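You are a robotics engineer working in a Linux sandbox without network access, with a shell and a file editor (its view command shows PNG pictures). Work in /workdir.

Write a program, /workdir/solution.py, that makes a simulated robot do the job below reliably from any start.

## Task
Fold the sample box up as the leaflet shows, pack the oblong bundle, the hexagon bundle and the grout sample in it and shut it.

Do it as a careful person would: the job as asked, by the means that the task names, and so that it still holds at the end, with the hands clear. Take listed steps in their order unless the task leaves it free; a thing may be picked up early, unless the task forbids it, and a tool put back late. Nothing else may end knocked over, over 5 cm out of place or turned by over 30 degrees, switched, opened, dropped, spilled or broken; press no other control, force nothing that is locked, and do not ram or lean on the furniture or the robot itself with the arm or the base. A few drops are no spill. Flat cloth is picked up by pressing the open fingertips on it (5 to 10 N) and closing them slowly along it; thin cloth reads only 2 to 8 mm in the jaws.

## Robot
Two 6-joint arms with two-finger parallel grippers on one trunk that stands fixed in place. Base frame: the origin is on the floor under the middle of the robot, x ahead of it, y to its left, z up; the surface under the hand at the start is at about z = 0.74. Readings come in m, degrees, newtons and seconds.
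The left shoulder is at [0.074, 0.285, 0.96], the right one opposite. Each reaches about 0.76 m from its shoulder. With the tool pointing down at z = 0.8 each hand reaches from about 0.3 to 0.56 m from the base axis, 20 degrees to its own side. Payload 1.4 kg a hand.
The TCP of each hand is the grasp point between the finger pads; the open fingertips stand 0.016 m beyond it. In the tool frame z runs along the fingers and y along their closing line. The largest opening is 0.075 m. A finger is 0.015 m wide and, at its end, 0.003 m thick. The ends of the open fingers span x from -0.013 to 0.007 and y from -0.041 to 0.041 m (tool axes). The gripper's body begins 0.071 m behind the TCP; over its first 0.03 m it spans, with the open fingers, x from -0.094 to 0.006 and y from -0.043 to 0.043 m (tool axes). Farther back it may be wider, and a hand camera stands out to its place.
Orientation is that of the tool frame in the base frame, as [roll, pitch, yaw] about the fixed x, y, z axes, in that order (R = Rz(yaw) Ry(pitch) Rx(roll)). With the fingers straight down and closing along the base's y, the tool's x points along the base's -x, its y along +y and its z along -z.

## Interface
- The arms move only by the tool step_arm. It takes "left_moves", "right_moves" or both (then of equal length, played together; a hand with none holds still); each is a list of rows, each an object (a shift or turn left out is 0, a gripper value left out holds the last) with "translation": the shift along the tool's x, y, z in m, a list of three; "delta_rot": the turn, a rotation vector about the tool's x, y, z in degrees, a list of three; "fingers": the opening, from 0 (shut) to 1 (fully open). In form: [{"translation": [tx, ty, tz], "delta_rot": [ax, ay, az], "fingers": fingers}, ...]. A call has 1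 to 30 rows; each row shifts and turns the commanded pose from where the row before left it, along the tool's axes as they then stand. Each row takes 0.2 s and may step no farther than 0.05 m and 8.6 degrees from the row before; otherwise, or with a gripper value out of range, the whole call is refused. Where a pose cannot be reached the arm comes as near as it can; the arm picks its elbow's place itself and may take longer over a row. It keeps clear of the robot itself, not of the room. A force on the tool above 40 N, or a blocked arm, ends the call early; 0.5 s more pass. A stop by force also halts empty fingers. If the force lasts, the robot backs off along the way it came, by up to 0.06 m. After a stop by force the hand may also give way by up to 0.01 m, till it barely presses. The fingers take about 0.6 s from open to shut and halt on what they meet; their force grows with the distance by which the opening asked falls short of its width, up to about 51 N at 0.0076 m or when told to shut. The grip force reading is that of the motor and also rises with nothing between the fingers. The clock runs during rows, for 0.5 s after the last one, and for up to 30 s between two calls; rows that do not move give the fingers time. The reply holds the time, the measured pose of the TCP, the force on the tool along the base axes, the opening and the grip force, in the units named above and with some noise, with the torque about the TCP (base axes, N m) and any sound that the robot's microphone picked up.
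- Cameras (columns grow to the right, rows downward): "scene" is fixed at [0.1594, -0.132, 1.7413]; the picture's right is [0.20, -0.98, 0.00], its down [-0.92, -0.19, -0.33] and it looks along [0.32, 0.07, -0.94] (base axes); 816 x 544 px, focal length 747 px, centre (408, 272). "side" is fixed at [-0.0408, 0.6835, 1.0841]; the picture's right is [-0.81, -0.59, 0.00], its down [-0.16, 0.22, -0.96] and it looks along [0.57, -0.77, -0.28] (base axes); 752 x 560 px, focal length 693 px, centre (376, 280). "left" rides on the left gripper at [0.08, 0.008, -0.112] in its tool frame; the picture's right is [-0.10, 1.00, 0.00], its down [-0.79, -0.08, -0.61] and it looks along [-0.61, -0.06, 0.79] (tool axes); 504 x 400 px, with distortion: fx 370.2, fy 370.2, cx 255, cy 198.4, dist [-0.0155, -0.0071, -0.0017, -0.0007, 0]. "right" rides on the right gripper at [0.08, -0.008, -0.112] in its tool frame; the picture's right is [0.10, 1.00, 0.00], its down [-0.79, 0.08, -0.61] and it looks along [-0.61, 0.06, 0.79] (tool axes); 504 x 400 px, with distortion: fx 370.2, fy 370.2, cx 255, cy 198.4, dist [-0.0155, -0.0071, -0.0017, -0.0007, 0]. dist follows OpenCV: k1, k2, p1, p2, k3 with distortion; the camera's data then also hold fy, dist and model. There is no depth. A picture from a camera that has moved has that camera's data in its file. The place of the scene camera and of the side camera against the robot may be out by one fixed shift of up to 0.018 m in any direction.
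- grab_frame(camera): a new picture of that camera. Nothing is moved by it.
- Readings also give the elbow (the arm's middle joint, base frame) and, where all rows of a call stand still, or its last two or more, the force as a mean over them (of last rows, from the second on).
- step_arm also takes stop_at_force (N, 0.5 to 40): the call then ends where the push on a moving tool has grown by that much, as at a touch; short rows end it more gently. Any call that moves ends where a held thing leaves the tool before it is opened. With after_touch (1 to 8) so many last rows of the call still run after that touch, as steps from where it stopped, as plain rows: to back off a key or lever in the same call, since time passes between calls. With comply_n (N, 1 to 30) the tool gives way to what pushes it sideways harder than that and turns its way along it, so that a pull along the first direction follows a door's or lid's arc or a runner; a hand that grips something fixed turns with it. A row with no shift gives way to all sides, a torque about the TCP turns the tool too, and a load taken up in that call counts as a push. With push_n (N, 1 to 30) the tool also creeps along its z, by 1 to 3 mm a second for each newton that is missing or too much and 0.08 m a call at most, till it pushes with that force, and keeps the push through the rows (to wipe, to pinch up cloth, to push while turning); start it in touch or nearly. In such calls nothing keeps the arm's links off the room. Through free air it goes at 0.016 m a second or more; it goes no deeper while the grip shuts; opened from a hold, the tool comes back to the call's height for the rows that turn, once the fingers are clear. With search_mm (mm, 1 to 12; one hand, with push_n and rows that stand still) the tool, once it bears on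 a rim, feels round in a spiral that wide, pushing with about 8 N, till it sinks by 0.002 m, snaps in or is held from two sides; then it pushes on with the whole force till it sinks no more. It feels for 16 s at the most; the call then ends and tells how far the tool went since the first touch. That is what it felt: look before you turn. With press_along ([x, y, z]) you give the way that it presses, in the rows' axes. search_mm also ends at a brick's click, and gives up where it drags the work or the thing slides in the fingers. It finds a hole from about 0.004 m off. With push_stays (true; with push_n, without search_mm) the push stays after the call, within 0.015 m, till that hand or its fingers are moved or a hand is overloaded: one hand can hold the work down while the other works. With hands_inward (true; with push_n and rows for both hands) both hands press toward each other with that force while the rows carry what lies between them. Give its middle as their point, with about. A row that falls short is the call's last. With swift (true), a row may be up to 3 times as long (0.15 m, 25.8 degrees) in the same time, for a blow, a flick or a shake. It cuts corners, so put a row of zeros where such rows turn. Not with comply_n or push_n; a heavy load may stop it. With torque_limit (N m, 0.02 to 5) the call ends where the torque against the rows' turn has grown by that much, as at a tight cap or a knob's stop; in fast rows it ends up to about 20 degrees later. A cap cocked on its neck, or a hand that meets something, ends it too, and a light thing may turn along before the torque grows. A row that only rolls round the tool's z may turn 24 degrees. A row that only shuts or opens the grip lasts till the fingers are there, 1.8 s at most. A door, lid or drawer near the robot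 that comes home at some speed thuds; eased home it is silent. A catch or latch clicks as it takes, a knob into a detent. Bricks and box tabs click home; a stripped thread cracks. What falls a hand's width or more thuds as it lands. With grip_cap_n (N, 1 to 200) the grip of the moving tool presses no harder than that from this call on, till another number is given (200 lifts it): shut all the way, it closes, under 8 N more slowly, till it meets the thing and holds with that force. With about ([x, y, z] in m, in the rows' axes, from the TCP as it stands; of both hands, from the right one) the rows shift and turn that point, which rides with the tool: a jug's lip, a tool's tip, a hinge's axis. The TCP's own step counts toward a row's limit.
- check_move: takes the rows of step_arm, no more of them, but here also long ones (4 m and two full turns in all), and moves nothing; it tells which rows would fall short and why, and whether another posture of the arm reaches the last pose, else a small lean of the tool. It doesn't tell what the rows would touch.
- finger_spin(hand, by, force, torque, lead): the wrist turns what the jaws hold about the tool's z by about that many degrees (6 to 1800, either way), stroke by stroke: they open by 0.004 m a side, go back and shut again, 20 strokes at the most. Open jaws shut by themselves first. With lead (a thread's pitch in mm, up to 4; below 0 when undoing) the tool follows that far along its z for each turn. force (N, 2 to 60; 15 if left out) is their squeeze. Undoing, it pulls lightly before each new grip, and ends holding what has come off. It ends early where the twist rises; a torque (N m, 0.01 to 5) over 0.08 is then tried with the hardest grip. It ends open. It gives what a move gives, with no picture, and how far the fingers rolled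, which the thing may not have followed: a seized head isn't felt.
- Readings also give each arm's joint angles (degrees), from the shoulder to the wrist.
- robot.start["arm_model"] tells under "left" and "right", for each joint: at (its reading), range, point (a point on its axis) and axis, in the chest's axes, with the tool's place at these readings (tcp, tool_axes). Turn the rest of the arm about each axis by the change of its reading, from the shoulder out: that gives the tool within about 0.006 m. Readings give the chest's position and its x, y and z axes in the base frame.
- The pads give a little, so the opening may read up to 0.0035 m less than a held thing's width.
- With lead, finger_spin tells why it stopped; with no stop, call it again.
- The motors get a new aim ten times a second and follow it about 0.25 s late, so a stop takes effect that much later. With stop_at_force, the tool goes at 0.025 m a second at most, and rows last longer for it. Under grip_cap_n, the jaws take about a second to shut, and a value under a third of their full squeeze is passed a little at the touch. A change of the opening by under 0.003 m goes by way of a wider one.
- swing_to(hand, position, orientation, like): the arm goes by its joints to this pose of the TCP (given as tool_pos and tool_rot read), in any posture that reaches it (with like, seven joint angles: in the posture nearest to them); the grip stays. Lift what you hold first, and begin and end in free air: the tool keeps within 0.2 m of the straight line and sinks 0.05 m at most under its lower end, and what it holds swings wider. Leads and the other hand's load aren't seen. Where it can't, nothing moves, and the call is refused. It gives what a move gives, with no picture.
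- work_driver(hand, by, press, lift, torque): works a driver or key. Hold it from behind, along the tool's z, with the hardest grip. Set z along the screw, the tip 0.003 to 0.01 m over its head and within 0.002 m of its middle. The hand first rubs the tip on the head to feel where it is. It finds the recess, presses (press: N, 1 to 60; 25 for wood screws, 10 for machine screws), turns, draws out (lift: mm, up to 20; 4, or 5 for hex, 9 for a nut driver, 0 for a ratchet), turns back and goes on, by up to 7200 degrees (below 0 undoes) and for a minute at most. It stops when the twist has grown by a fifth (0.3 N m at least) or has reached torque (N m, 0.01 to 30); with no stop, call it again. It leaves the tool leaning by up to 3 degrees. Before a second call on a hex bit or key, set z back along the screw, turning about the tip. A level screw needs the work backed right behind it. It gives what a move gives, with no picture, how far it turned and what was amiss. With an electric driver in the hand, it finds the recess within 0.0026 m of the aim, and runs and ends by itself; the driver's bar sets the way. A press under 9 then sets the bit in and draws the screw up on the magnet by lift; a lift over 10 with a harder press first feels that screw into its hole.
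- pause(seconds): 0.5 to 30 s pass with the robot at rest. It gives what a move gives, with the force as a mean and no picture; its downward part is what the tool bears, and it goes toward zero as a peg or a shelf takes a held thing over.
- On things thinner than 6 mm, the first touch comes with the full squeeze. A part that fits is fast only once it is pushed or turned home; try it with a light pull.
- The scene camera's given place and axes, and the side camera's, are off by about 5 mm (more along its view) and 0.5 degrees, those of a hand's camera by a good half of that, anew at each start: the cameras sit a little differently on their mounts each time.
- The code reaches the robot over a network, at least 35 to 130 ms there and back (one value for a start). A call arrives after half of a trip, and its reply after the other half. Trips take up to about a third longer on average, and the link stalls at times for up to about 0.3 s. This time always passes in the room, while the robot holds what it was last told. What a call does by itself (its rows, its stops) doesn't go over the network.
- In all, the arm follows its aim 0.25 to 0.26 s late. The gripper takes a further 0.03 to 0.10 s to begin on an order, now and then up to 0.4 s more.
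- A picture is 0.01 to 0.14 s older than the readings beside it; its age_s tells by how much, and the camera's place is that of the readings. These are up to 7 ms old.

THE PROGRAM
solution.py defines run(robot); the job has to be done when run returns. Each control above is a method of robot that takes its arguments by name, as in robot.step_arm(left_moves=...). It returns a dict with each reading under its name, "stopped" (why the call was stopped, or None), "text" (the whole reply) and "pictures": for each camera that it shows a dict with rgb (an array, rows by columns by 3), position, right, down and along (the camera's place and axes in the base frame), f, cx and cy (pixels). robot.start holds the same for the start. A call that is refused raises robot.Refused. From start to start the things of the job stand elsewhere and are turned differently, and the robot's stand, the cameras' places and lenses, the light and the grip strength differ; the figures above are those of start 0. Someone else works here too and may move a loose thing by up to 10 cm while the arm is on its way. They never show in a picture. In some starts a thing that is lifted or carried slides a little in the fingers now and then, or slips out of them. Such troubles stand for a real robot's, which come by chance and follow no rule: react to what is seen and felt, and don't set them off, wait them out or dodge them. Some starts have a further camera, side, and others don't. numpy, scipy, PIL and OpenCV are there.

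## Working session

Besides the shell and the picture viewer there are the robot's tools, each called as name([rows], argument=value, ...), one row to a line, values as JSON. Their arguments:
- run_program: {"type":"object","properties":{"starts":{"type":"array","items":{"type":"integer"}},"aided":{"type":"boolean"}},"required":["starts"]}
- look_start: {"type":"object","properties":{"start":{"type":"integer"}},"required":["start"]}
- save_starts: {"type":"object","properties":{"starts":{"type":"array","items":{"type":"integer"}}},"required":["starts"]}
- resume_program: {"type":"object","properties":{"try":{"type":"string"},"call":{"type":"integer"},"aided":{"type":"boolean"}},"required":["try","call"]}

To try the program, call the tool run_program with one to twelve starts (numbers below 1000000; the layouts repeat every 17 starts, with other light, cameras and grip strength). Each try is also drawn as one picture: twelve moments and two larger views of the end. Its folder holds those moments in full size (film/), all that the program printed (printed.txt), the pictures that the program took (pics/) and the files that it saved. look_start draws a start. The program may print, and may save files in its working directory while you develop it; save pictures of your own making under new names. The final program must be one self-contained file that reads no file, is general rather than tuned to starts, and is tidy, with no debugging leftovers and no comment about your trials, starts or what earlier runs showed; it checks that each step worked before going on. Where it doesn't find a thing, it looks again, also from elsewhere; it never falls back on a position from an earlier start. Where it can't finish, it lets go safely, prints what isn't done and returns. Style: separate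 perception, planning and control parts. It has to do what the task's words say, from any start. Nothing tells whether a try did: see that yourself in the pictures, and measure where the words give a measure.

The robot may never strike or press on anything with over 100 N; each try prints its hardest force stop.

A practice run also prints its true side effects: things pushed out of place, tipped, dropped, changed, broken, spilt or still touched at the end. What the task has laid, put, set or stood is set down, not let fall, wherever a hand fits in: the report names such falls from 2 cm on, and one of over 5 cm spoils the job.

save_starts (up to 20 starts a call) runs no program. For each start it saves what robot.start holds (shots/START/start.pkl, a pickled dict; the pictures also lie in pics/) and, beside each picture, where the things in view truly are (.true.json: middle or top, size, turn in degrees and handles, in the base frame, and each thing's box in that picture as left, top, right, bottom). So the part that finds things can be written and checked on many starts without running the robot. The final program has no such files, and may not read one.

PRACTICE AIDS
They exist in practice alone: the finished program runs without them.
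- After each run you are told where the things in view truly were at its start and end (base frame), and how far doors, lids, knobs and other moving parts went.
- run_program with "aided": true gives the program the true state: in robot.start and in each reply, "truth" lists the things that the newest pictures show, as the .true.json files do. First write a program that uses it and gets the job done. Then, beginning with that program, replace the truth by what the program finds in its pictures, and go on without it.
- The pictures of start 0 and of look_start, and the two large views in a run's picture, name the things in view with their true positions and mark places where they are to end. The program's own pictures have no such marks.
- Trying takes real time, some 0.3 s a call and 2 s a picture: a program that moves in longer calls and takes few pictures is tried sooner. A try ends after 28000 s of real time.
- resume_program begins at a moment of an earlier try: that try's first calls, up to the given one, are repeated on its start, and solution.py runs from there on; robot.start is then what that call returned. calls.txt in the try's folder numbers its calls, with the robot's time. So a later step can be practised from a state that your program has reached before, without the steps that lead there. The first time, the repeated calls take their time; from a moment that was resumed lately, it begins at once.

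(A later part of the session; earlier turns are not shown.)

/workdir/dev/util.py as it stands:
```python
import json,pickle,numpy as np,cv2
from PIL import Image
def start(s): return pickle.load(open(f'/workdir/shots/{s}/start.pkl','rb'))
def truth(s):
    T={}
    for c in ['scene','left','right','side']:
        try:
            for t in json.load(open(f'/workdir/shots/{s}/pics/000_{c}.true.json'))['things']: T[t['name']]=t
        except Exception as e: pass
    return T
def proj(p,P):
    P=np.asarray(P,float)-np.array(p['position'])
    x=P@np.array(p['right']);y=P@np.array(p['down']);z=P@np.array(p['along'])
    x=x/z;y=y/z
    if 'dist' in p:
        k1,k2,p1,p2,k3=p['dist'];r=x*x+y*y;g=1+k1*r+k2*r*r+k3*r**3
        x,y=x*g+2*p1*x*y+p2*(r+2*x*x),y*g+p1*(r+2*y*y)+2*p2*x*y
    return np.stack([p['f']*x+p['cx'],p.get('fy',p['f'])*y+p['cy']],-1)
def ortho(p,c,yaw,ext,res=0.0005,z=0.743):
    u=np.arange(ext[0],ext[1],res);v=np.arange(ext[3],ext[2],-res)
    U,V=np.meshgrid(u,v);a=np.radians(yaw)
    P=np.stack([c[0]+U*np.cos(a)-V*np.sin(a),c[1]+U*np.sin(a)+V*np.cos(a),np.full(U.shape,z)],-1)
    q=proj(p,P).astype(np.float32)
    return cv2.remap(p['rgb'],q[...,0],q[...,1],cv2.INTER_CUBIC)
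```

```bash
cd /workdir; cat dev/plan.py
```

```text
# ----------------------------------------------------------------------------- planning: what is in the way

BASES = {"left": np.array([0.06, 0.3, 0.92]), "right": np.array([0.06, -0.3, 0.92])}
FINGER_BALLS = len(finger_balls(0))
HAND_BALLS = FINGER_BALLS + len(BODY)


def block(frame, low, high):
    """A box as six planes (normal, offset)."""
    normals = np.vstack([frame[:3, :3].T, -frame[:3, :3].T])
    return np.column_stack([normals, normals @ frame[:3, 3] + np.r_[high, -np.array(low)]])


def gaps(balls, solids):
    """The least room between each set of balls (..., n, 4) and the solids."""
    if not len(solids):
        return np.ones(balls.shape[:-2])
    planes = np.float32(solids).transpose(1, 0, 2)
    centres = np.float32(balls[..., :3]).reshape(-1, 3)
    beyond = centres @ planes[0, :, :3].T - planes[0, :, 3]
    for plane in planes[1:]:
        np.maximum(beyond, centres @ plane[:, :3].T - plane[:, 3], out=beyond)
    return (beyond.min(1).reshape(balls.shape[:-1]) - balls[..., 3]).min(-1)


def ball_gaps(sets, others):
    """The least room between each set of balls (..., n, 4) and other balls (m, 4)."""
    a, b = np.float32(sets).reshape(-1, 4), np.float32(others)
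    square = (a[:, :3] ** 2).sum(1)[:, None] + (b[:, :3] ** 2).sum(1) - 2 * a[:, :3] @ b[:, :3].T
    return ((np.sqrt(np.maximum(square, 0)) - b[:, 3]).min(1) - a[:, 3]).reshape(sets.shape[:-1]).min(-1)


def shortfall(value, least, ample):
    """A cost that is 0 where the value is ample, 1 where it just does, and endless below."""
    return np.where(value < least, np.inf, np.clip((ample - value) / (ample - least), 0, 1) ** 2)


class Scene:
    """The arms, the table, the leaflet, the loose things and the box, as the planner takes them."""

    def __init__(self, arms, eye, table, leaflet, things, box, angles):
        self.arms, self.eye, self.table, self.leaflet = arms, eye, table, leaflet
        self.things, self.box, self.angles = things, box, angles
        deep, wide, high = LEAFLET
        stand = block(leaflet, (0, -wide / 2 - 0.015, 0), (deep, wide / 2 + 0.015, high))
        for row, x in ((0, deep), (3, 0)):
            normal = leaflet[:3, :3] @ unit([high * np.sign(x - deep / 2), 0, deep / 2])
            stand[row] = [*normal, normal @ apply(leaflet, [x, 0, 0])]
        self.fixed = [stand, block(np.eye(4), (-0.1, -0.45, 0.8), (0.172, 0.45, 0.895))]
        self.top = block(np.eye(4), (-1, -2, 0), (2, 2, TABLE))

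    def but(self, **changes):
        other = copy.copy(self)
        other.__dict__.update(changes)
        return other

    def on_table(self, points):
        """How far inside the table's outline these points lie."""
        inward = unit(np.roll(self.table, -1, 0) - self.table)[:, ::-1] * [-1, 1]
        return (points[..., :2] @ inward.T - (inward * self.table).sum(1)).min(-1)

    def solids(self, angles=None, touched=()):
        """The solids that the fingers must keep off, and those that they may touch."""
        frames = panel_frames({**self.angles, **(angles or {})})
        parts = {name: block(self.box @ frames[name], [*ring.min(0), 0], [*ring.max(0), CARD])
                 for name, (*_, ring) in PANELS.items()}
        parts.update({name: block(frame, -ITEMS[name] / 2, ITEMS[name] / 2) for name, frame in self.things.items()})
        flat = [name for name in frames if apply(frames[name], at_height(PANELS[name][3], 0))[:, 2].max() < 0.006]
        touched = {*touched, *(flat if "table" in touched else ())}
        parts["table"] = self.top
        return (self.fixed + [solid for name, solid in parts.items() if name not in touched],
                [solid for name, solid in parts.items() if name in touched])

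    def balls(self, hand, tools, width):
        return np.concatenate([hand_balls(tools, width), arm_balls(self.arms[hand].inverse(tools)[2])], 1)

    def room(self, hand, balls, angles=None, touched=()):
        """Room around the fingers and around the rest of the arm."""
        off, met = self.solids(angles, touched)
        trunk = np.concatenate([balls[:, HAND_BALLS:HAND_BALLS + 5], np.tile([*BASES[hand], 0.05], (len(balls), 1, 1))], 1)
        body = balls[:, FINGER_BALLS:HAND_BALLS]
        own = np.linalg.norm(body[:, :, None, :3] - trunk[:, None, :, :3], axis=3) - body[..., 3:] - trunk[:, None, :, 3]
        rest = np.minimum(gaps(balls[:, FINGER_BALLS:], off + met), own.min((1, 2)) - 0.012)
        return gaps(balls[:, :FINGER_BALLS], off), rest


# ----------------------------------------------------------------------------- planning: choosing how to hold the hands

class Option:
    """One hand's way through a piece of work: its key poses in the box frame and what they were made from."""

    def __init__(self, hand, cost, keys, balls, made_of):
        self.hand, self.cost, self.keys, self.balls, self.made_of = hand, cost, keys, balls, made_of


def orientations(tilts, turns=16):
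    """Tool axes for fingers that point down, leaning by these angles toward all sides."""
    around = [turn(Z, a) for a in np.arange(turns) * 360 / turns]
    leans = [side @ turn(Y, tilt) @ -Z for tilt in tilts for side in (around if tilt else around[:1])]
    return np.array([aim(along, side @ X) for along in leans for side in around])


def tool_poses(axes, tips, tip=(0, 0, TIP)):
    """Poses with these axes that put a point of the tool at these places."""
    T = np.zeros((*np.broadcast_shapes(axes.shape[:-2], tips.shape[:-1]), 4, 4))
    T[..., :3, :3], T[..., :3, 3], T[..., 3, 3] = axes, tips - axes @ np.array(tip, float), 1
    return T


def raised(tools, by):
    tools = tools.copy()
    tools[..., 2, 3] += by
    return tools


def strain_cost(scene, hand, tools, press):
    """Pressing down needs a command far beyond the hand, which must stay in range and off the robot."""
    arm = scene.arms[hand]
    command = arm.strained(tools, -press * Z)
    way = np.linalg.norm(command[:, :3, 3] - tools[:, :3, 3], axis=1)
    angle = np.degrees(Rot.from_matrix(command[:, :3, :3] @ tools[:, :3, :3].transpose(0, 2, 1)).magnitude())
    body = np.einsum("nij,kj->nki", command[:, :3, :3], BODY[:, :3]) + command[:, None, :3, 3]
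    room = gaps(np.concatenate([body, np.broadcast_to(BODY[:, 3:], (*body.shape[:2], 1))], 2), scene.fixed[1:])
    return shortfall(-np.maximum(way / 0.125, angle / 23), -1, -0.6) + shortfall(room, 0.005, 0.02) + \
        shortfall(arm.inverse(command)[1], 1, 6)


def options(scene, keys, checks, cost, made_of, hands=HANDS, count=12, tried=260, press=0.0):
    """The best and unlike ones among many ways (n, k, 4, 4); checks tell each key's width, creases and contacts."""
    found = []
    for hand in hands:
        index = np.flatnonzero(np.isfinite(cost))
        tools = scene.box @ keys[index]
        joints, margin, skeleton = scene.arms[hand].inverse(tools)
        joints, shape = joints.reshape(*tools.shape[:2], 6), tools.shape[:2]
        total = cost[index] + shortfall(margin.reshape(shape).min(1, initial=90), 5, 22)
        total[np.abs(np.diff(joints, axis=1)).max((1, 2), initial=0) > 100] = np.inf
        for k in {1, shape[1] - 1} if press else ():
            able = np.isfinite(total)
            if able.any():
                total[able] += strain_cost(scene, hand, tools[able, k], press) / 2
        marks = np.concatenate([tools[:, 1, :3, 3] + tools[:, 1, :3, :3] @ p for p in ([0.08, 0, -0.11], [-0.04, 0, -0.17])], 1)
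        best = unlike(total, marks, tried, 0.03)
        if not len(best):
            continue
        balls, fingers, rest = [], [], []
        for k, (width, angles, touched) in enumerate(checks):
            balls.append(scene.balls(hand, tools[best, k], width))
            for values, value in zip((fingers, rest), scene.room(hand, balls[-1], angles, touched)):
                values.append(value)
        total = total[best] + shortfall(np.min(fingers, 0), 0.002, 0.012) + shortfall(np.min(rest, 0), 0.005, 0.025)
        found += [Option(hand, total[i], keys[index[best[i]]], np.concatenate([b[i] for b in balls]), made_of[index[best[i]]])
                  for i in unlike(total, marks[best], count, 0.05)]
    return sorted(found, key=lambda option: option.cost)


def unlike(cost, marks, count, apart):
    cost, chosen = cost.copy(), []
    while len(chosen) < count and np.isfinite(cost).any():
        chosen.append(int(cost.argmin()))
        cost[((marks - marks[chosen[-1]]) ** 2).sum(1) < apart ** 2] = np.inf
    return np.array(chosen, int)


def best_pair(workers, holders, extra=lambda worker, holder: 0.0):
    """The worker and the holder that keep clear of each other at the least cost, with that cost."""
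    best = (np.inf, None, None)
    for worker in workers:
        others = [(h, worker.cost + h.cost + extra(worker, h)) for h in holders if h.hand != worker.hand]
        others = [(holder, cost) for holder, cost in others if cost < best[0]]
        for first in range(0, len(others), 20):
            batch = [(holder, cost) for holder, cost in others[first:first + 20] if cost < best[0]]
            if batch:
                room = ball_gaps(np.array([holder.balls[::2] for holder, _ in batch]), worker.balls[::2])
                for (holder, cost), penalty in zip(batch, 2 * shortfall(room, 0.022, 0.06)):
                    best = min(best, (cost + penalty, worker, holder), key=lambda pair: pair[0])
    return best


# ----------------------------------------------------------------------------- planning: folds

HOVER, JAWS, HOLD_PRESS, LIFT_PRESS = 0.085, 0.03, 15.0, 23.0
_up = np.arange(0, 60, 1.5)
_thick = 2.3 + 0.16 * _up + 0.21 * np.maximum(_up - 28, 0)
SHUT_FINGERS = np.vstack([np.column_stack([x, side * y, -_up]) for side in (-1, 1)
                          for x, y in ((6.3 + 0.04 * _up, _thick), (-6 - 0.78 * _up, 2.3 + 0.06 * _up))]) / 1000
LEANS = orientations((0, 8, 16, 24, 32, 40))
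HOLDS = orientations((0, 12, 24, 36, 45), 12)


def tilt_of(axes):
    return np.degrees(np.arccos(np.clip(-axes[..., 2, 2], -1, 1)))


def leading(axes, way, up):
    """The point of the shut fingers, so far above their lowest, that lies farthest along this way."""
    points = np.einsum("nij,mj->nmi", axes, SHUT_FINGERS)
    height = points[..., 2] - points[..., 2].min(1, keepdims=True)
    pick = np.where(np.abs(height - up) < 0.0016, points @ way, -1).argmax(1)
    return points[np.arange(len(axes)), pick]


class Fold:
    """A panel that is pushed round from its outer face, near a place on its free edge."""

    def __init__(self, crease, panel, edge, outward, places, depth=0.014, roll=29):
        self.crease, self.panel, self.places, self.depth, self.roll = crease, panel, places, depth, roll
        self.edge, self.outward = np.array([*edge, 0.0]), np.array([*outward, 0.0])
        self.upright, self.along = panel.endswith(" ear"), np.abs(np.cross(self.outward, Z))
        self.family = [n for n, carried in zip(PANELS, EDGES.carried_by[crease]) if carried]

    def corner(self, angles, place):
        return apply(panel_frames(angles)[self.panel], self.edge + np.multiply.outer(place, self.along))

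    def at_edge(self, axes, angles, place, depth):
        """Fingertip places that bring the fingers' side against the edge, with their end this far below it."""
        corner = self.corner(angles, place)
        return corner - (1 - self.along) * leading(axes, -self.outward, min(depth, max(corner[..., 2].min() - 0.001, 0)))

    def on_face(self, axes, angles, place, tips=None):
        """Fingertip places that touch the outer face; or, for given places, how deep they would sink into it."""
        frame, ring = panel_frames(angles)[self.panel], PANELS[self.panel][3]
        spot = self.edge - self.depth * self.outward + np.multiply.outer(place, self.along) if tips is None else \
            apply(inv(frame), tips)
        points = np.einsum("nij,mj->nmi", frame[:3, :3].T @ axes, SHUT_FINGERS) + spot[:, None]
        over = ((points[..., :2] > ring.min(0) + 0.001) & (points[..., :2] < ring.max(0) - 0.001)).all(2)
        over &= (points - self.edge) @ self.outward < -0.001
        sunk = np.where(over, points[..., 2], -1).max(1)
        return apply(frame, spot - sunk[:, None] * Z) if tips is None else sunk

    def on_upright(self, axes, angles, place):
        """Fingertip places that touch a standing panel near its end, however the fingers lean, and how high they touch."""
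        frame = panel_frames(angles)[self.panel]
        points = np.einsum("nij,mj->nmi", frame[:3, :3].T @ axes, SHUT_FINGERS)
        height = np.abs(points @ self.along + place[:, None]) - HALF_U
        sunk = np.where(height < WALL, points[..., 2], -1)
        weight = np.exp((sunk - sunk.max(1, keepdims=True)) / 0.0012)
        out, height = ((weight * value).sum(1) / weight.sum(1) for value in (points @ self.outward, height))
        return apply(frame, self.edge + np.outer(place, self.along) - np.outer(self.depth + out, self.outward) -
                     np.outer(sunk.max(1), Z)), height

    def tips(self, axes, angles, place):
        if self.upright:
            return self.on_upright(axes, angles, place)[0]
        face = self.on_face(axes, angles, place)
        if (panel_frames(angles)[self.panel][:3, :3] @ self.outward) @ self.outward < -0.2:
            return face
        edge = self.at_edge(axes, angles, place, self.depth)
        return np.where((self.on_face(axes, angles, place, edge) > 0.001)[:, None], face, edge)

    def normal(self, angles):
        return panel_frames(angles)[self.panel][:3, 2]

    def ramp(self, axes):
        """By how many degrees the fingers' leading side slopes up under a low edge."""
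        low, high = (leading(axes, -self.outward, up) for up in (0.006, 0.02))
        return np.degrees(np.arctan2((high - low) @ self.outward, 0.014))

    def push(self, angles, rest, ramp):
        """The force that holds the panel at these angles, no steeper than friction on the fingers allows."""
        way, steepest = self.normal(angles), np.radians(ramp + 20)
        if not self.upright and way[2] > np.sin(steepest):
            way = np.sin(steepest) * Z - np.cos(steepest) * self.outward
        frames, (_, point, axis, _) = panel_frames(angles), PANELS[self.crease]
        arm = apply(frames[self.panel], self.edge - self.depth / 2 * self.outward) - apply(frames[self.crease], [*point, 0])
        lever = np.cross(arm, way) @ frames[self.crease][:3, :3] @ axis
        return way * crease_moment(self.crease, angles[self.crease], rest) / max(lever, 0.02)


FOLDS = {"flap": Fold("flap", "flap", (0, FLAP_END), (0, 1), (-0.045, 0, 0.045)),
         "front": Fold("front", "inner", (0, INNER_END), (0, -1), (-0.015, 0.015), 0.016, 34),
         "back": Fold("back", "lid", (0, FLAP_V + CARD / 2), (0, 1), (-0.05, 0, 0.05), 0.03)}
for _side, _s in (("near", -1), ("far", 1)):
    FOLDS[_side] = Fold(_side, _side, (_s * (HALF_U + WALL), 0), (_s, 0), (-0.055, 0, 0.055), 0.016)
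    _name = _side + " wing"
    FOLDS[_name] = Fold(_name, _name, (_s * WING_END, 0), (_s, 0), (0.2, 0.225, 0.248), 0.012)
    for _name, _t in ((_side + " front ear", -1), (_side + " back ear", 1)):
        FOLDS[_name] = Fold(_name, _name, (0, _t * EAR_END), (0, _t), (_s * 0.108, _s * 0.122), 0.014)


def holders(scene, spots, states, hands=HANDS):
    """Ways to press the box onto the table with shut fingers at one of these places."""
    spots = at_height(spots, CARD)
    spots = spots[scene.on_table(apply(scene.box, spots)) > 0.02]
    axes, tips = np.repeat(HOLDS, len(spots), 0), np.tile(spots, (len(HOLDS), 1))
    lowest = np.repeat(np.einsum("nj,mj->nm", HOLDS[:, 2], SHUT_FINGERS).min(1), len(spots))
    down = tool_poses(axes, tips - lowest[:, None] * Z)
    keys = np.stack([raised(down, HOVER)] + [down] * len(states), 1)
    checks = [(0, None, ())] + [(0, angles, ("table",)) for angles in states]
    found = options(scene, keys, checks, (tilt_of(axes) / 45) ** 2, tips, hands, count=90, tried=320, press=HOLD_PRESS)
    for option in found:
        option.balls = option.balls[:2 * len(option.balls) // len(checks)]
    return found


def straddling(axes, outward, inner_tips, roll, width):
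    """Open hands across a crease, rolled inward about the fingertip that stands inside it."""
    axes = turn(np.cross(outward, Z), roll) @ axes
    inner = -np.sign(axes[..., 1] @ outward)[..., None] * axes[..., 1] * width / 2 + TIP * axes[..., 2]
    return tool_poses(axes, inner_tips + 0.0062 * np.abs(axes[..., 2:, 0]) * Z - inner, (0, 0, 0))


def across(along):
    """Tool axes that close across a level crease, leaning along it by various angles."""
    return np.array([aim(-Z, s * along) @ turn(Y, pitch) for s in (-1, 1) for pitch in range(-35, 36, 7)])


def plan_lift(scene, crease):
    """A hand that stands across the panel's crease, nips its cut edge and rolls it up."""
    fold = FOLDS[crease]
    level = across(fold.along)
    places = np.linspace(fold.places[0], fold.places[-1], 5)
    axes = np.repeat(level, len(places), 0)
    tips = fold.edge + (0.004 - OPEN) * fold.outward + np.outer(np.tile(places, len(level)), fold.along) + CARD * Z
    keys = np.stack([straddling(axes, fold.outward, tips, roll, OPEN) for roll in (-3, -3, fold.roll / 2, fold.roll)], 1)
    keys[:, 0, 2, 3] += HOVER
    cost = (tilt_of(axes) / 40) ** 2 + shortfall(scene.on_table(apply(scene.box, tips)), 0.015, 0.03)
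    checks = [(OPEN, None, ())] + [(OPEN, None, ["table", *fold.family])] * 3
    return min(options(scene, keys, checks, cost, tips, count=1, press=LIFT_PRESS), key=lambda o: o.cost, default=None)


def grid(us, vs):
    return np.array([(u, v) for u in us for v in vs])


def plan_fold(scene, crease, states):
    """A worker that pushes the panel through these states, and a holder."""
    fold = FOLDS[crease]
    ear = fold.upright
    states = [{**scene.angles, **state} for state in states]
    leans = LEANS[tilt_of(LEANS) < 33] if ear else LEANS
    cost = (tilt_of(leans) / 28) ** 2 if ear else (tilt_of(leans) / 45) ** 2 + shortfall(fold.ramp(leans), -12, 14)
    leans, cost = leans[np.isfinite(cost)], cost[np.isfinite(cost)]
    axes, place = np.repeat(leans, len(fold.places), 0), np.tile(fold.places, len(leans))
    tips = np.stack([fold.tips(axes, state, place) for state in states], 1)
    start = tips[:, 0] + (-0.014 * fold.normal(states[0]) if ear else 0.012 * fold.outward)
    cost = np.repeat(cost, len(fold.places))
    if ear:
        cost += sum(share * (fold.on_upright(axes, state, place)[1] / 0.04) ** 2 for state, share in zip(states, (1, 0.6, 0, 0.2, 0.2)))
    keys = tool_poses(axes[:, None], np.concatenate([start[:, None], start[:, None], tips], 1))
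    keys[:, 0, 2, 3] += np.maximum(HOVER - start[:, 2], 0.04)
    touched = ["table", *fold.family]
    checks = [(0, None, ())] + [(0, state, touched) for state in states[:1] + states]
    workers = options(scene, keys, checks, cost, place)
    if not workers:
        return np.inf, None, None
    if ear:
        spots = grid((-0.05, 0, 0.05), (-0.1, -0.055, -0.02, 0.02, 0.055, 0.1))
    elif "wing" in crease or crease == "flap":
        spots = grid((-0.05, -0.025, 0, 0.025, 0.05), (0.178, 0.2, 0.225))
    else:
        spots = grid((-0.05, -0.025, 0, 0.025, 0.05), (-0.055, -0.025, 0, 0.03, 0.06))
    spots = spots[((at_height(spots, 0) - fold.edge) @ fold.outward > -0.18) | ear | (crease in ("front", "back"))]

    def off_line(worker, holder):
        if ear:
            return 2 * float(shortfall(-np.linalg.norm(holder.made_of[:2] - worker.keys[3][:2, 3]), -0.3, -0.1))
        return float(shortfall(-abs(holder.made_of @ fold.along - worker.made_of), -0.09, -0.02))

    hands = {HANDS[worker.hand == "left"] for worker in workers}
    return best_pair(workers, holders(scene, spots, [states[0], states[len(states) // 2], states[-1]], hands), off_line)


def pinching(axes, frame, spot):
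    """Tool poses that hold a panel's spot between the fingertips, with these axes in the flat blank."""
    return frame @ tool_poses(axes, spot + CARD / 2 * Z)


def plan_pinch(scene, crease, states, depth, pitches=range(-36, 37, 9), count=12):
    """Hands that take a standing panel by its free edge and keep hold of it through these states."""
    fold = FOLDS[crease]
    grips = np.array([aim(-fold.outward, s * fold.along) @ turn(Y, pitch) for s in (-1, 1) for pitch in pitches])
    axes, place = np.repeat(grips, len(fold.places), 0), np.tile(fold.places, len(grips))
    spots = fold.edge - depth * fold.outward + np.outer(place, fold.along)
    frames = [panel_frames({**scene.angles, **state})[fold.panel] for state in states]
    keys = np.stack([pinching(axes, frames[0], spots + (depth + 0.025) * fold.outward)] +
                    [pinching(axes, frame, spots) for frame in frames], 1)
    checks = [(JAWS, states[0], ()), (JAWS, states[0], fold.family)] + [(CARD, state, fold.family) for state in states[1:]]
    return options(scene, keys, checks, (axes[:, :, 2] @ fold.along) ** 2, list(zip(axes, spots)), count=count)


CHAIN = ("front", "top", "inner")
PRESSING = ((50, 38, 38), (60, 42, 42), (67, 46, 46))
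TUCKING = (((67, 46, 46), 22, 0.022), ((69, 51, 51), 22, 0.01), ((79, 50, 50), 22, 0.003), ((88, 50, 50), 21, 0),
           ((89, 59, 59), 16, 0), ((90, 68, 68), 10, 0), ((90, 77, 77), 4, 0), ((90, 85, 85), 0, 0), ((90, 90, 90), 0, 0))


def roll_stations(level, place, start):
    """Stations (poses, opening, force, creases): the leading fingertip presses the curled inner wall over the ears
    and down, while the other finger brings the front wall upright."""
    fold, stations = FOLDS["front"], []
    first, leaning = [start[name] for name in CHAIN], turn(X, TUCKING[0][1]) @ level
    for angles in (first, *(angles for angles in PRESSING if sum(angles) > sum(first) + 6)):
        state = {**start, **dict(zip(CHAIN, angles))}
        force = fold.normal(state) * np.clip((sum(angles) - sum(first)) / 16, 0, 3.5)
        stations.append((tool_poses(leaning, fold.on_face(leaning, state, place)), 0.0, force, state))
    for (angles, lean, slack), reach in zip(TUCKING, np.linspace(0.034, 0.031, len(TUCKING))):
        state = {**start, **dict(zip(CHAIN, angles))}
        frames, closing = panel_frames(state), turn(X, lean) @ Y
        tips = apply(frames["inner"], [0, INNER_V - reach, 0] + np.outer(place, X))
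        from_knee, normal = tips[0] - apply(frames["front"], [0, TOP_V, 0]), frames["front"][:3, 2]
        width = max(from_knee @ closing, from_knee @ normal / (closing @ normal)) + slack
        stations.append((straddling(level, fold.outward, tips, -lean, width), width, np.array([0, 1.2, -4.0]), state))
    return stations


def plan_roll(scene):
    """A worker that rolls the front wall, and a holder."""
    fold = FOLDS["front"]
    level, places = across(fold.along), (-0.015, 0, 0.015)
    level, place = np.repeat(level, len(places), 0), np.tile(places, len(level))
    stations = roll_stations(level, place, scene.angles)
    stations = [stations[i] for i in (0, 0, -9, -6, -4, -1)]
    keys = np.stack([tools for tools, *_ in stations], 1)
    keys[:, :2, :3, 3] -= 0.012 * fold.normal(scene.angles)
    keys[:, 0, 2, 3] += 0.04
    checks = [(0, None, ())] + [(width, state, fold.family) for _, width, _, state in stations[1:]]
    workers = options(scene, keys, checks, (tilt_of(level) / 45) ** 2, list(zip(level, place)))
    spots = grid((-0.04, -0.02, 0, 0.02, 0.04), (0.02, 0.045, 0.07))
    held = holders(scene, spots, [stations[1][3], stations[3][3]], {HANDS[worker.hand == "left"] for worker in workers})
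    return best_pair(workers, held, lambda worker, holder: float(shortfall(-abs(holder.made_of[0] - worker.made_of[1]), -0.08, -0.02)))


# ----------------------------------------------------------------------------- planning: looking, and ways through free air

OUTLOOKS = np.array([turn(Z, azimuth) @ turn(Y, elevation) @ aim(X, -Y) @ turn(Z, roll) for azimuth in range(0, 360, 15)
                     for elevation in (28, 40, 52, 66, 80) for roll in (-50, -25, 0, 25, 50)])


def plan_watch(scene, hand, mount, target, now, avoid=None, distance=0.33, side=None):
    """A pose from which the hand's camera sees the target, clear of other balls and of the scene camera's view."""
    scales = np.repeat([0.8, 1.0, 1.25, 1.5, 1.8], len(OUTLOOKS))
    axes = np.tile(OUTLOOKS, (5, 1, 1))
    cameras = tool_poses(axes, target - distance * scales[:, None] * axes[:, :, 2], (0, 0, 0))
    tools = cameras @ inv(mount)
    joints, margin, _ = scene.arms[hand].inverse(tools)
    cost = shortfall(margin, 8, 25) + np.abs(joints - scene.arms[hand].inverse(now)[0]).max(1) / 150
    cost += shortfall(tools[:, 2, 3] - TABLE, 0.075, 0.12) + np.abs(scales - 1) + (tilt_of(tools) / 60) ** 2
    if side is not None:
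        cost += 2 * (1 + cameras[:, :3, 2] @ unit(side))
    index = unlike(cost, np.column_stack([cameras[:, :3, 3], tools[:, :3, 3]]), 250, 0.05)
    if not len(index):
        return None
    balls = scene.balls(hand, tools[index], OPEN)
    sight = np.array([[*(target + s * (scene.eye - target)), 0.1 * (1 - s)] for s in np.arange(0.1, 0.6, 0.06)])
    cost = cost[index] + shortfall(np.minimum(*scene.room(hand, balls)), 0.02, 0.05)
    cost += np.clip(-ball_gaps(balls[:, FINGER_BALLS:], sight) / 0.1, 0, None)
    if avoid is not None:
        cost += 2 * shortfall(ball_gaps(balls[:, ::2], avoid[::2]), 0.05, 0.1)
    return tools[index[cost.argmin()]] if np.isfinite(cost.min()) else None


def plan_travel(scene, now, goals, widths, random):
    """Equally long lists of poses that take the hands to their goals clear of everything, or None."""
    joints = {h: [scene.arms[h].inverse(T)[0][0] for T in (now[h], goals.get(h, now[h]))] for h in HANDS}

    def sample(ways):
        stations = [dict(zip(HANDS, pair)) for pair in zip(*(ways[h] for h in HANDS))]
        tools = {h: [now[h]] for h in HANDS}
        for a, b in zip(stations, stations[1:]):
            count = int(max(np.abs(a[h] - b[h]).max() for h in HANDS) / 5) + 1
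            for h in HANDS:
                tools[h] += [scene.arms[h].forward(a[h] + (b[h] - a[h]) * (i + 1) / count) for i in range(count)]
        return {h: np.array(tools[h]) for h in HANDS}

    def room(tools):
        balls = {h: scene.balls(h, tools[h], widths[h]) for h in HANDS}
        between = np.array([ball_gaps(a[::2], b[::2]) for a, b in zip(*balls.values())]) - 0.025
        rooms = [between] + [value for h in HANDS for value in scene.room(h, balls[h])]
        return min((values - min(0.02, values[0] - 0.003, values[-1] - 0.003)).min() for values in rooms)

    def detour(h, spread):
        a, b = joints[h]
        out = np.sign(BASES[h][1]) * np.sign(scene.arms[h].axis[0, 2])
        via = (a + b) / 2 + spread * (np.array([22 * out, -14, -2, 8, 0, 0]) + random.normal(size=6) * [18, 12, 14, 18, 20, 30])
        return np.clip(via, *(scene.arms[h].range + [10, -10]).T)

    best = (-np.inf, None)
    for attempt in range(120):
        (a, b), (c, d) = joints.values()
        if attempt < 3:
            ways = [([a, b], [c, d]), ([a, b, b], [c, c, d]), ([a, a, b], [c, d, d])][attempt]
        else:
            u, v = (detour(h, min(0.3 + attempt / 40, 1.5)) for h in HANDS)
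            ways = [([a, u, b], [c, v, d]), ([a, u, u, b], [c, c, d, d]), ([a, a, b, b], [c, v, v, d]),
                    ([a, u, b], [c, (c + d) / 2, d]), ([a, (a + b) / 2, b], [c, v, d])][attempt % 5]
        tools = sample(dict(zip(HANDS, ways)))
        best = max(best, (room(tools), tools), key=lambda route: route[0])
        if best[0] >= 0:
            break
    return {h: list(best[1][h][1:]) for h in HANDS} if best[0] > -0.012 else None
```

```bash
cd /workdir; cat dev/ctl.py dev/devh.py dev/devj.py dev/shape.py dev/off.py
```

```text
# ----------------------------------------------------------------------------- control

FRICTION_LAG = np.array([0.3, 0.8, 0.6, 0.6, 0.5, 0.5])


class Step:
    """A true pose for the tool, the force it is to exert there (at a point given in tool axes) and its opening."""

    def __init__(self, tool, force=(0, 0, 0), at=(0, 0, TIP), fingers=None):
        self.tool, self.force, self.at, self.fingers = tool, np.array(force, float), np.array(at, float), fingers

    def rows_to(self, other, speed):
        way = np.linalg.norm(other.tool[:3, 3] - self.tool[:3, 3])
        angle = np.linalg.norm(rotvec(self.tool[:3, :3].T @ other.tool[:3, :3]))
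        way = max(way, 0 if None in (self.fingers, other.fingers) else abs(self.fingers - other.fingers) * OPEN / 2)
        return max(way / (0.2 * speed), angle / min(8.0, 2.5 + 40 * speed), np.linalg.norm(other.force - self.force) / 5, 1)

    def toward(self, other, share):
        mix = lambda a, b: a + (b - a) * share
        fingers = other.fingers if None in (self.fingers, other.fingers) else mix(self.fingers, other.fingers)
        return Step(blend(self.tool, other.tool, share), mix(self.force, other.force), mix(self.at, other.at), fingers)


class Hand:
    """One arm: turns true poses into commands, making up for its joints' offsets, friction and softness."""

    def __init__(self, name, arm, reading):
        self.name, self.arm = name, arm
        self.read(reading)
        self.command, self.aimed, self.way = self.reading, self.joints, np.zeros(6)
        self.lag = np.array([-FRICTION_LAG, FRICTION_LAG])
        self.trim = np.zeros(6)
        self.last, self.asked = None, 1.0

    def read(self, reply):
        angles = Rot.from_euler("xyz", reply[self.name + "_tool_rot"], degrees=True)
        self.reading = pose(angles.as_matrix(), reply[self.name + "_tool_pos"])
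        self.joints = self.arm.inverse(self.reading)[0][0]
        self.width, self.force = reply[self.name + "_width"], np.array(reply[self.name + "_force"])

    def load(self, joints, step):
        """The joints' deflection (degrees) that exerts the step's force."""
        points, axes = self.arm.axes(joints)
        return np.cross(axes, apply(step.tool, step.at) - points) @ step.force / STIFFNESS

    def force_for(self, shift):
        """The force that would bend the arm so far at the last step's point."""
        points, axes = self.arm.axes(self.joints)
        levers = np.cross(axes, apply(self.last.tool, self.last.at) - points)
        return np.linalg.solve(levers.T / np.degrees(STIFFNESS) @ levers + 0.0003 * np.eye(3), shift)

    def row(self, step, error):
        true = self.arm.inverse(step.tool)[0][0]
        joints = true - error
        change = joints - self.aimed
        self.way = np.clip(self.way + change / 0.15, -1, 1)
        self.trim *= np.exp(-np.abs(change) / 3)
        self.aimed, self.last = joints, step
        lead = self.lag[0] + (self.lag[1] - self.lag[0]) * (self.way + 1) / 2
        limits = self.arm.range
        goal = np.clip(joints + lead + self.trim + self.load(true, step), limits[:, 0] + 0.3, limits[:, 1] - 0.3)
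        return self.arm.forward(goal)


class Rig:
    """The robot with what it believes: moves both arms along true poses and takes pictures."""

    def __init__(self, robot):
        self.robot, start = robot, robot.start
        chest = pose(np.array(start["chest axes"]).T, start["chest position"])
        self.hands = {h: Hand(h, Arm(start["arm_model"][h], chest), start) for h in HANDS}
        self.casts = {name: View(name, picture).cast() for name, picture in start["pictures"].items()}
        mounts = {h: inv(self.hands[h].reading) @ View(h, start["pictures"][h]).given for h in HANDS}
        self.belief = Belief({h: self.hands[h].arm for h in HANDS}, mounts)
        self.heard = ""

    def tool(self, name):
        hand = self.hands[name]
        return hand.arm.forward(hand.joints + self.belief.joint_error(name))

    def view(self, camera, picture=None):
        picture = picture or self.robot.grab_frame(camera=camera)["pictures"][camera]
        view = View(camera, picture, cast=self.casts[camera])
        if camera in HANDS:
            view.joints = self.hands[camera].arm.inverse(view.given @ inv(self.belief.mounts[camera]))[0][0]
        return view

    def _fill(self, ways, speed):
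        """Steps at the rows' pace, blended between the given ones; a shorter way waits at its end."""
        before = {name: self.hands[name].last or Step(self.tool(name)) for name in ways}
        steps = {name: [] for name in ways}
        for k in range(max(map(len, ways.values()))):
            after = {name: way[min(k, len(way) - 1)] for name, way in ways.items()}
            count = int(np.ceil(max(before[name].rows_to(after[name], speed) for name in ways) - 1e-6))
            for name in ways:
                steps[name] += [before[name].toward(after[name], (i + 1) / count) for i in range(count)]
            before = after
        return steps

    def move(self, speed=0.15, options=None, **ways):
        """Move one hand or both through their steps. Tells whether the move ran to its end."""
        steps = self._fill({name: [s if isinstance(s, Step) else Step(s) for s in (way if isinstance(way, list) else [way])]
                            for name, way in ways.items()}, speed)
        goals, before = {}, {name: self.hands[name].joints for name in steps}
        for name, way in steps.items():
            hand, error = self.hands[name], self.belief.joint_error(name)
            goals[name] = [(hand.row(step, error), step.fingers) for step in way]
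        done = self._send(goals, options or {})
        for name in steps:
            self.belief.arm_moved(name, float(np.exp(-np.abs(self.hands[name].joints - before[name]).max() / 40)))
        return done

    def _send(self, goals, options):
        rows = {name: [] for name in goals}
        for goal in zip(*goals.values()):
            deltas = [inv(self.hands[name].command) @ T for name, (T, _) in zip(goals, goal)]
            parts = int(max(max(np.linalg.norm(D[:3, 3]) / 0.049, np.linalg.norm(rotvec(D[:3, :3])) / 8.5) for D in deltas)) + 1
            for name, (T, fingers) in zip(goals, goal):
                hand = self.hands[name]
                origin = hand.command
                if fingers is not None and (abs(fingers - hand.asked) * OPEN > 0.0031 or fingers in (0, 1)):
                    hand.asked = float(0 if fingers < 0.042 else 1 if fingers > 0.958 else fingers)
                for i in range(parts):
                    target = blend(origin, T, (i + 1) / parts)
                    D, hand.command = inv(hand.command) @ target, target
                    rows[name].append({"translation": D[:3, 3].tolist(), "delta_rot": rotvec(D[:3, :3]).tolist(),
                                       "fingers": hand.asked})
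        for first in range(0, len(next(iter(rows.values()))), 30):
            reply = self.robot.step_arm(**{n + "_moves": r[first:first + 30] for n, r in rows.items()}, **options)
            self.note(reply)
            if reply["stopped"] or "out of reach" in reply["text"]:
                for name in goals:
                    self.forget_command(name)
                return False
        return True

    def wait(self, seconds):
        self.note(self.robot.pause(seconds=seconds))

    def note(self, reply):
        self.heard += str(reply.get("sound", ""))
        for hand in self.hands.values():
            hand.read(reply)

    def forget_command(self, name):
        hand = self.hands[name]
        hand.command, hand.aimed, hand.way, hand.last = hand.reading, hand.joints, np.zeros(6), None
        hand.trim = np.zeros(6)

    def learn_friction(self, name):
        """After a free move: what each joint still lacks tells its friction in the direction it came from."""
        hand = self.hands[name]
        lack = np.clip(hand.aimed - hand.joints + hand.trim, -0.6, 0.6)
        hand.lag += 0.3 * lack * np.array([hand.way < -0.99, hand.way > 0.99])
        hand.trim -= 0.3 * lack * (np.abs(hand.way) > 0.99)

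    def miss(self, name, point=(0, 0, TIP)):
        return apply(self.hands[name].last.tool, point) - apply(self.tool(name), point)

    def settle(self, *names, within=0.0015, tries=3):
        """Nudge the joints that rest off their aim until the fingertips are where they were sent."""
        for _ in range(tries):
            goals = {}
            for name in names:
                if np.linalg.norm(self.miss(name)) > within:
                    hand, error = self.hands[name], self.belief.joint_error(name)
                    hand.row(hand.last, error)
                    lack = hand.aimed - hand.joints
                    lack = np.clip(lack, -1, 1) * (np.abs(lack) > 0.08)
                    same = np.sign(lack) * hand.way > 0.5
                    hand.trim += np.where(same, lack, 0.3 * lack)
                    hand.way = np.where(same | (lack == 0), hand.way, np.clip(hand.way + 1.4 * np.sign(lack), -1, 1))
                    goals[name] = [(hand.row(hand.last, error), None)]
            if not goals:
                return
            self._send(goals, {})

import pickle, time
np.set_printoptions(precision=1,suppress=True,linewidth=200)
LOG=open('log.txt','w',buffering=1)
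def print(*a): LOG.write(' '.join(map(str,a))+'\n')
TN={'front wall':'front','wall top':'top','inner wall':'inner','back wall':'back','lid flap':'flap','lid':'lid'}
for a,b in(('left','near'),('right','far')): TN.update({a+' side':b,a+' front ear':b+' front ear',a+' back ear':b+' back ear',a+' lid wing':b+' wing'})
CALLS=open('calls.pkl','wb')
class Spy:
    """dev wrapper: counts calls, keeps truth and a record"""
    def __init__(s,robot):
        s.robot=robot;s.start=robot.start;s.Refused=robot.Refused;s.n=0;s.T={};s.fresh={};s.r=robot.start;s.note(robot.start);s.rig=None;s.pics=0
    def note(s,r):
        s.fresh={}
        for t in r.get('truth') or []:
            n=t['name'].replace('sample box ','');s.T[TN.get(n,n)]=t;s.fresh[TN.get(n,n)]=t
    def __getattr__(s,k):
        def f(**kw):
            r=getattr(s.robot,k)(**kw);s.n+=1
            if r.get('pictures'): s.note(r)
            if 'time_s' in r: s.r=r;pickle.dump((s.n,k,kw,{a:b for a,b in r.items() if a not in('pictures','text')}),CALLS);CALLS.flush()
            known=('time_s','tool_pos','tool_rot','force','torque','width','joint','elbow','chest','taken','stops so far')
            extra=[l for l in r['text'].split('\n') if not any(k in l.split(':')[0] for k in known)]
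            if extra or r['stopped']: print('  >>',s.n,r['stopped'],extra)
            return r
        return f
def status(rig,tag='',*hands):
    B=inv(rig.belief.box())
    for h in hands or HANDS:
        H=rig.hands[h]
        if H.last is None: continue
        print(f"{rig.robot.n} t={rig.robot.r['time_s']} {tag} {h[0]} tip",1000*apply(B@rig.tool(h),[0,0,TIP]),'miss',1000*B[:3,:3]@rig.miss(h),'dq',H.aimed-H.joints,'F',B[:3,:3]@H.force,'w %.1f'%(1000*H.width))
def overlay(belief,view,hidden=None):
    im=view.rgb.copy();o=Outline(belief,view,belief.mean,hidden)
    for p,r in zip(o.pixels,o.rim): cv2.circle(im,tuple(np.round(p).astype(int).tolist()),0,(255,0,0) if r else (0,255,0),-1)
    return im
def record(rig,view,before,ok,hidden=None):
    spy=rig.robot;b=rig.belief
    pickle.dump(dict(view={k:v for k,v in view.__dict__.items() if k in('name','joints','rgb','given','f','centre','focal','dist','size')},before=before,after=(b.mean,b.cov),truth=spy.fresh,hands={h:(H.joints,H.width,H.way) for h,H in rig.hands.items()},mounts=b.mounts),open(f'v{spy.n:03d}_{view.name}.pkl','wb'))
    cv2.imwrite(f'o{spy.n:03d}_{view.name}.jpg',overlay(b,view,hidden)[...,::-1],[cv2.IMWRITE_JPEG_QUALITY,92])
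    t=spy.fresh.get('sample box')
    ang=' '.join(f"{''.join(w[0] for w in c.split()) if ' ' in c else c}={b.angle(c):.0f}"+(f"/{spy.fresh[c]['now']:.0f}" if c in spy.fresh else '') for c in CREASES if abs(b.angle(c))>1.5 or abs(spy.fresh.get(c,{}).get('now',0))>1.5)
    print(spy.n,'LOOK',view.name,'ok' if ok else 'NO',b.get('box'),(t['centre'][:2],t['yaw'],t['tilt']) if t else '',ang)
def look(rig,*cams,cheat=True):
    for c in cams:
        v=rig.view(c);b=rig.belief
        if cheat:
            for k,t in rig.robot.fresh.items():
                if k in CREASES: b.reset(k,t['now'],0.3)
        before=(b.mean.copy(),b.cov.copy());ok=fit_box(b,v);record(rig,v,before,ok)
def lean(az,tilt):
    a,t=np.radians(az),np.radians(tilt)
    return np.array([-np.cos(a)*np.sin(t),-np.sin(a)*np.sin(t),-np.cos(t)])
def tipat(rig,p,along,xh,tip=(0,0,TIP)):
    B=rig.belief.box();R=B[:3,:3]@aim(along,xh)
    return pose(R,apply(B,p)-R@tip)
def begin(robot):
    rig=Rig(Spy(robot));b=rig.belief
    v=rig.view('scene',robot.start['pictures']['scene'])
    at,sc=find_blank(b,v);print('blank',at,sc);b.reset('box',at,[15,15,2]);print(fit_box(b,v),b.get('box'))
    for h in HANDS:
        v=rig.view(h,robot.start['pictures'][h]);print('fingers',fit_fingers(b,v,OPEN),b.get(h+' mount'));before=(b.mean.copy(),b.cov.copy());record(rig,v,before,fit_box(b,v))
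    return rig

def tips(rig,h):
    T=inv(rig.belief.box())@rig.tool(h);w=rig.hands[h].width
    print('     tips',1000*apply(T,[0,w/2,TIP]),1000*apply(T,[0,-w/2,TIP]),'roll %.1f pitch %.1f'%tuple(np.degrees(np.arcsin(T[2,[1,0]]))),'err',rig.belief.joint_error(h),'grip',rig.robot.r[h+'_finger_force'])
def close(rig,h,*more):
    b=rig.belief;b.loosen(h+' play',0.5);b.loosen('box',[1,1,.3]);look(rig,h,*more);tips(rig,h)

def say(o):
    if o is None: return '-'
    R=o.keys[1][:3,:3];return f"{o.hand[0]} c={o.cost:.2f} at={np.round(np.array(o.made_of[1] if isinstance(o.made_of,tuple) else o.made_of)*1000)} tilt={tilt_of(R):.0f} az={np.degrees(np.arctan2(-R[1,2],-R[0,2])):.0f} x={np.degrees(np.arctan2(R[1,0],R[0,0])):.0f}"
import os,glob
short=lambda c:''.join(w[0] for w in c.split()) if ' ' in c else c
class Dev(Job):
    def __init__(s,robot,resume=None):
        spy=Spy(robot)
        if resume:
            d=pickle.load(open(glob.glob('/workdir/runs/'+resume+'.pkl')[0],'rb'));spy.start=d['start']
        Job.__init__(s,spy);s.spy=spy
        if resume:
            s.belief.mean,s.belief.cov=d['belief'];spy.n,spy.T=d['spy'];s.__dict__.update(d['job'])
            for h,H in s.rig.hands.items():
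                H.__dict__.update(d['hands'][h]);H.read(robot.start)
                if H.last is not None: H.last=Step(**H.last)
        else: s.begin()
    def save(s):
        hands={h:{k:(v.__dict__ if k=='last' and v is not None else v) for k,v in H.__dict__.items() if k!='arm'} for h,H in s.rig.hands.items()}
        pickle.dump(dict(start=s.spy.start,belief=(s.belief.mean,s.belief.cov),spy=(s.spy.n,s.spy.T),hands=hands,job={k:getattr(s,k) for k in('things','table','leaflet')}),open(f'ck{s.spy.n}.pkl','wb'));print('CKPT',s.spy.n)
    def begin(s):
        rig,b=s.rig,s.belief;V=[rig.view(c,s.spy.start['pictures'][c]) for c in('scene','left','right')]
        at,sc=find_blank(b,V[0]);b.reset('box',at,[15,15,2]);fit_box(b,V[0])
        for v in V[1:]: fit_fingers(b,v,OPEN);fit_box(b,v)
        s.table,s.leaflet=find_site(b,V)[:2];s.cheat_things()
    def cheat_things(s): s.things={k:pose(turn(Z,s.spy.T[k]['yaw']),s.spy.T[k]['centre']) for k in ITEMS if k in s.spy.T}
    def look(s,*c): look(s.rig,*c);s.cheat_things()
    quiet=('down','nipped','rolled','held','outside')
    def check(s,tag):
        if tag in s.quiet: return
        T={}
        for h in HANDS: s.rig.view(h);T.update(s.spy.fresh)
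        t=T.get('sample box',{});print('  CHECK',tag,t.get('centre'),t.get('yaw'),' '.join(f"{short(k)}={t['now']:.0f}" for k,t in sorted(T.items()) if k in CREASES and abs(t['now'])>1.5),s.rig.heard.replace('None',''),*(f'{h[0]}: w={1000*s.rig.hands[h].width:.1f} miss={1000*s.belief.box()[:3,:3].T@s.rig.miss(h)} Fz={s.rig.hands[h].force[2]}' for h in HANDS if s.rig.hands[h].last and s.rig.tool(h)[2,3]<TABLE+.1))
    watch=()
    def trace(s,goal,end,lag,step,h):
        if not s.watch: return
        R=s.belief.box()[:3,:3].T;n=s.spy.n;T={}
        for c in (h,other(h)):
            if all(k in T for k in s.watch): break
            s.rig.view(c);T.update(s.spy.fresh)
        I=lambda v:' '.join('%.0f'%x for x in v)
        print(f'   {n} {goal*1000:.0f}/{end*1000:.0f} at',I(1000*apply(inv(s.belief.box())@s.rig.tool(h),step.at)),'FF',R@step.force,'miss',I(1000*R@s.rig.miss(h,step.at)),'w%.0f'%(1000*s.rig.hands[h].width),'|',I(T.get(k,{}).get('now',np.nan) for k in s.watch))
    def report(s,c,cost,w,h): print('PLAN',c,'%.2f'%cost,say(w),'|',say(h))
    def attempt(s,f,*a):
        try: f(*a);s.save();return True
        except Trouble as e: print('TROUBLE',e);s.back_off(*HANDS);s.belief.loosen('box',[8,8,2]);s.look(*HANDS);s.save()


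# ----------------------------------------------------------------------------- shapes, as balls (x, y, z, radius)

def finger_balls(width):
    balls = []
    for up, count in ((2.5, 3), (11, 4), (21, 4), (34, 4), (50, 4), (68, 4)):
        thick = 2.3 + 0.16 * up + 0.21 * max(up - 28, 0)
        radius = thick / 2 + 1
        for x in np.linspace(-6 - 0.78 * up + radius, 7.5 + 0.03 * up - radius, count):
            balls += [(x, side * (500 * width + thick / 2), 1000 * TIP - up, radius) for side in (-1, 1)]
    return np.array(balls) / 1000


BODY = np.array([(x, y, -80, 15) for x in (-81, -44, -7) for y in (-32, 0, 32)] +
                [(-85, y, -62, 11) for y in (-30, 0, 30)] +
                [(-44, 0, -105, 33), (-44, 0, -135, 33), (-44, 0, -168, 40),
                 (0, 0, -104, 10), (20, 0, -106, 10), (40, 0, -108, 10), (60, 0, -110, 10), (82, 0, -114, 22)]) / 1000


def hand_balls(tools, width):
    balls = np.vstack([finger_balls(width), BODY])
    centres = np.einsum("nij,kj->nki", tools[:, :3, :3], balls[:, :3]) + tools[:, None, :3, 3]
    return np.concatenate([centres, np.broadcast_to(balls[:, 3:], (*centres.shape[:2], 1))], 2)


def arm_balls(skeleton):
    """Balls along the upper arm, the forearm and the wrist's links."""
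    shoulder, elbow, crook, neck, wrist, motor = skeleton.transpose(1, 0, 2)
    links = [(shoulder, elbow, 0.046, 5), (elbow, crook, 0.05, 1), (crook, neck, 0.042, 5), (neck, wrist, 0.04, 2),
             (neck, motor, 0.038, 2)]
    return np.stack([np.column_stack([a + (b - a) * (i + 1) / count, np.full(len(a), radius)])
                     for a, b, radius, count in links for i in range(count)], 1)
import sys,glob,pickle;sys.path.insert(0,'/workdir/dev')
from util import *
for f in('kin','model','shape','see','place','plan','ctl'): exec(open(f'/workdir/dev/{f}.py').read())
np.set_printoptions(precision=1,suppress=True,linewidth=200)
class R_:pass
def rig0(s):
    r=R_();r.start=start(s%17);return Rig(r)
def load(run,n,cam='*'):
    f=glob.glob(f'/workdir/runs/{run:03d}_*/v{n:03d}_{cam}.pkl')[0];d=pickle.load(open(f,'rb'));v=d['view']
    G=v['given'];view=View(v['name'],dict(rgb=v['rgb'],right=G[:3,0],down=G[:3,1],along=G[:3,2],position=G[:3,3],f=v['f'],fy=v['focal'][1],cx=v['centre'][0]+.5,cy=v['centre'][1]+.5,dist=v['dist']),v['joints'])
    return view,d
SITES=pickle.load(open('/workdir/dev/sites.pkl','rb'))
def scene0(s,at=None,free=False,**angles):
    rig=rig0(s);T=truth(s);t=T['sample box'];at=at or (*t['centre'][:2],t['yaw'])
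    table,leaf=SITES[s];things={k:pose(turn(Z,T[k]['yaw']),T[k]['centre']) for k in ITEMS}
    if free: table=rectangle(0,1,-1,1);leaf=pose(p=(1.2,0,TABLE));things={}
    return Scene({h:rig.hands[h].arm for h in HANDS},np.array(rig.robot.start['pictures']['scene']['position']),table,leaf,things,pose(turn(Z,at[2]),[at[0],at[1],TABLE]),{k.replace('_',' '):v for k,v in angles.items()})
def say(o):
    if o is None: return '-'
    R=o.keys[1][:3,:3];return f"{o.hand[0]} c={o.cost:.2f} at={np.round(np.array(o.made_of[1] if isinstance(o.made_of,tuple) else o.made_of)*1000)} tilt={tilt_of(R):.0f} az={np.degrees(np.arctan2(-R[1,2],-R[0,2])):.0f} x={np.degrees(np.arctan2(R[1,0],R[0,0])):.0f}"
```

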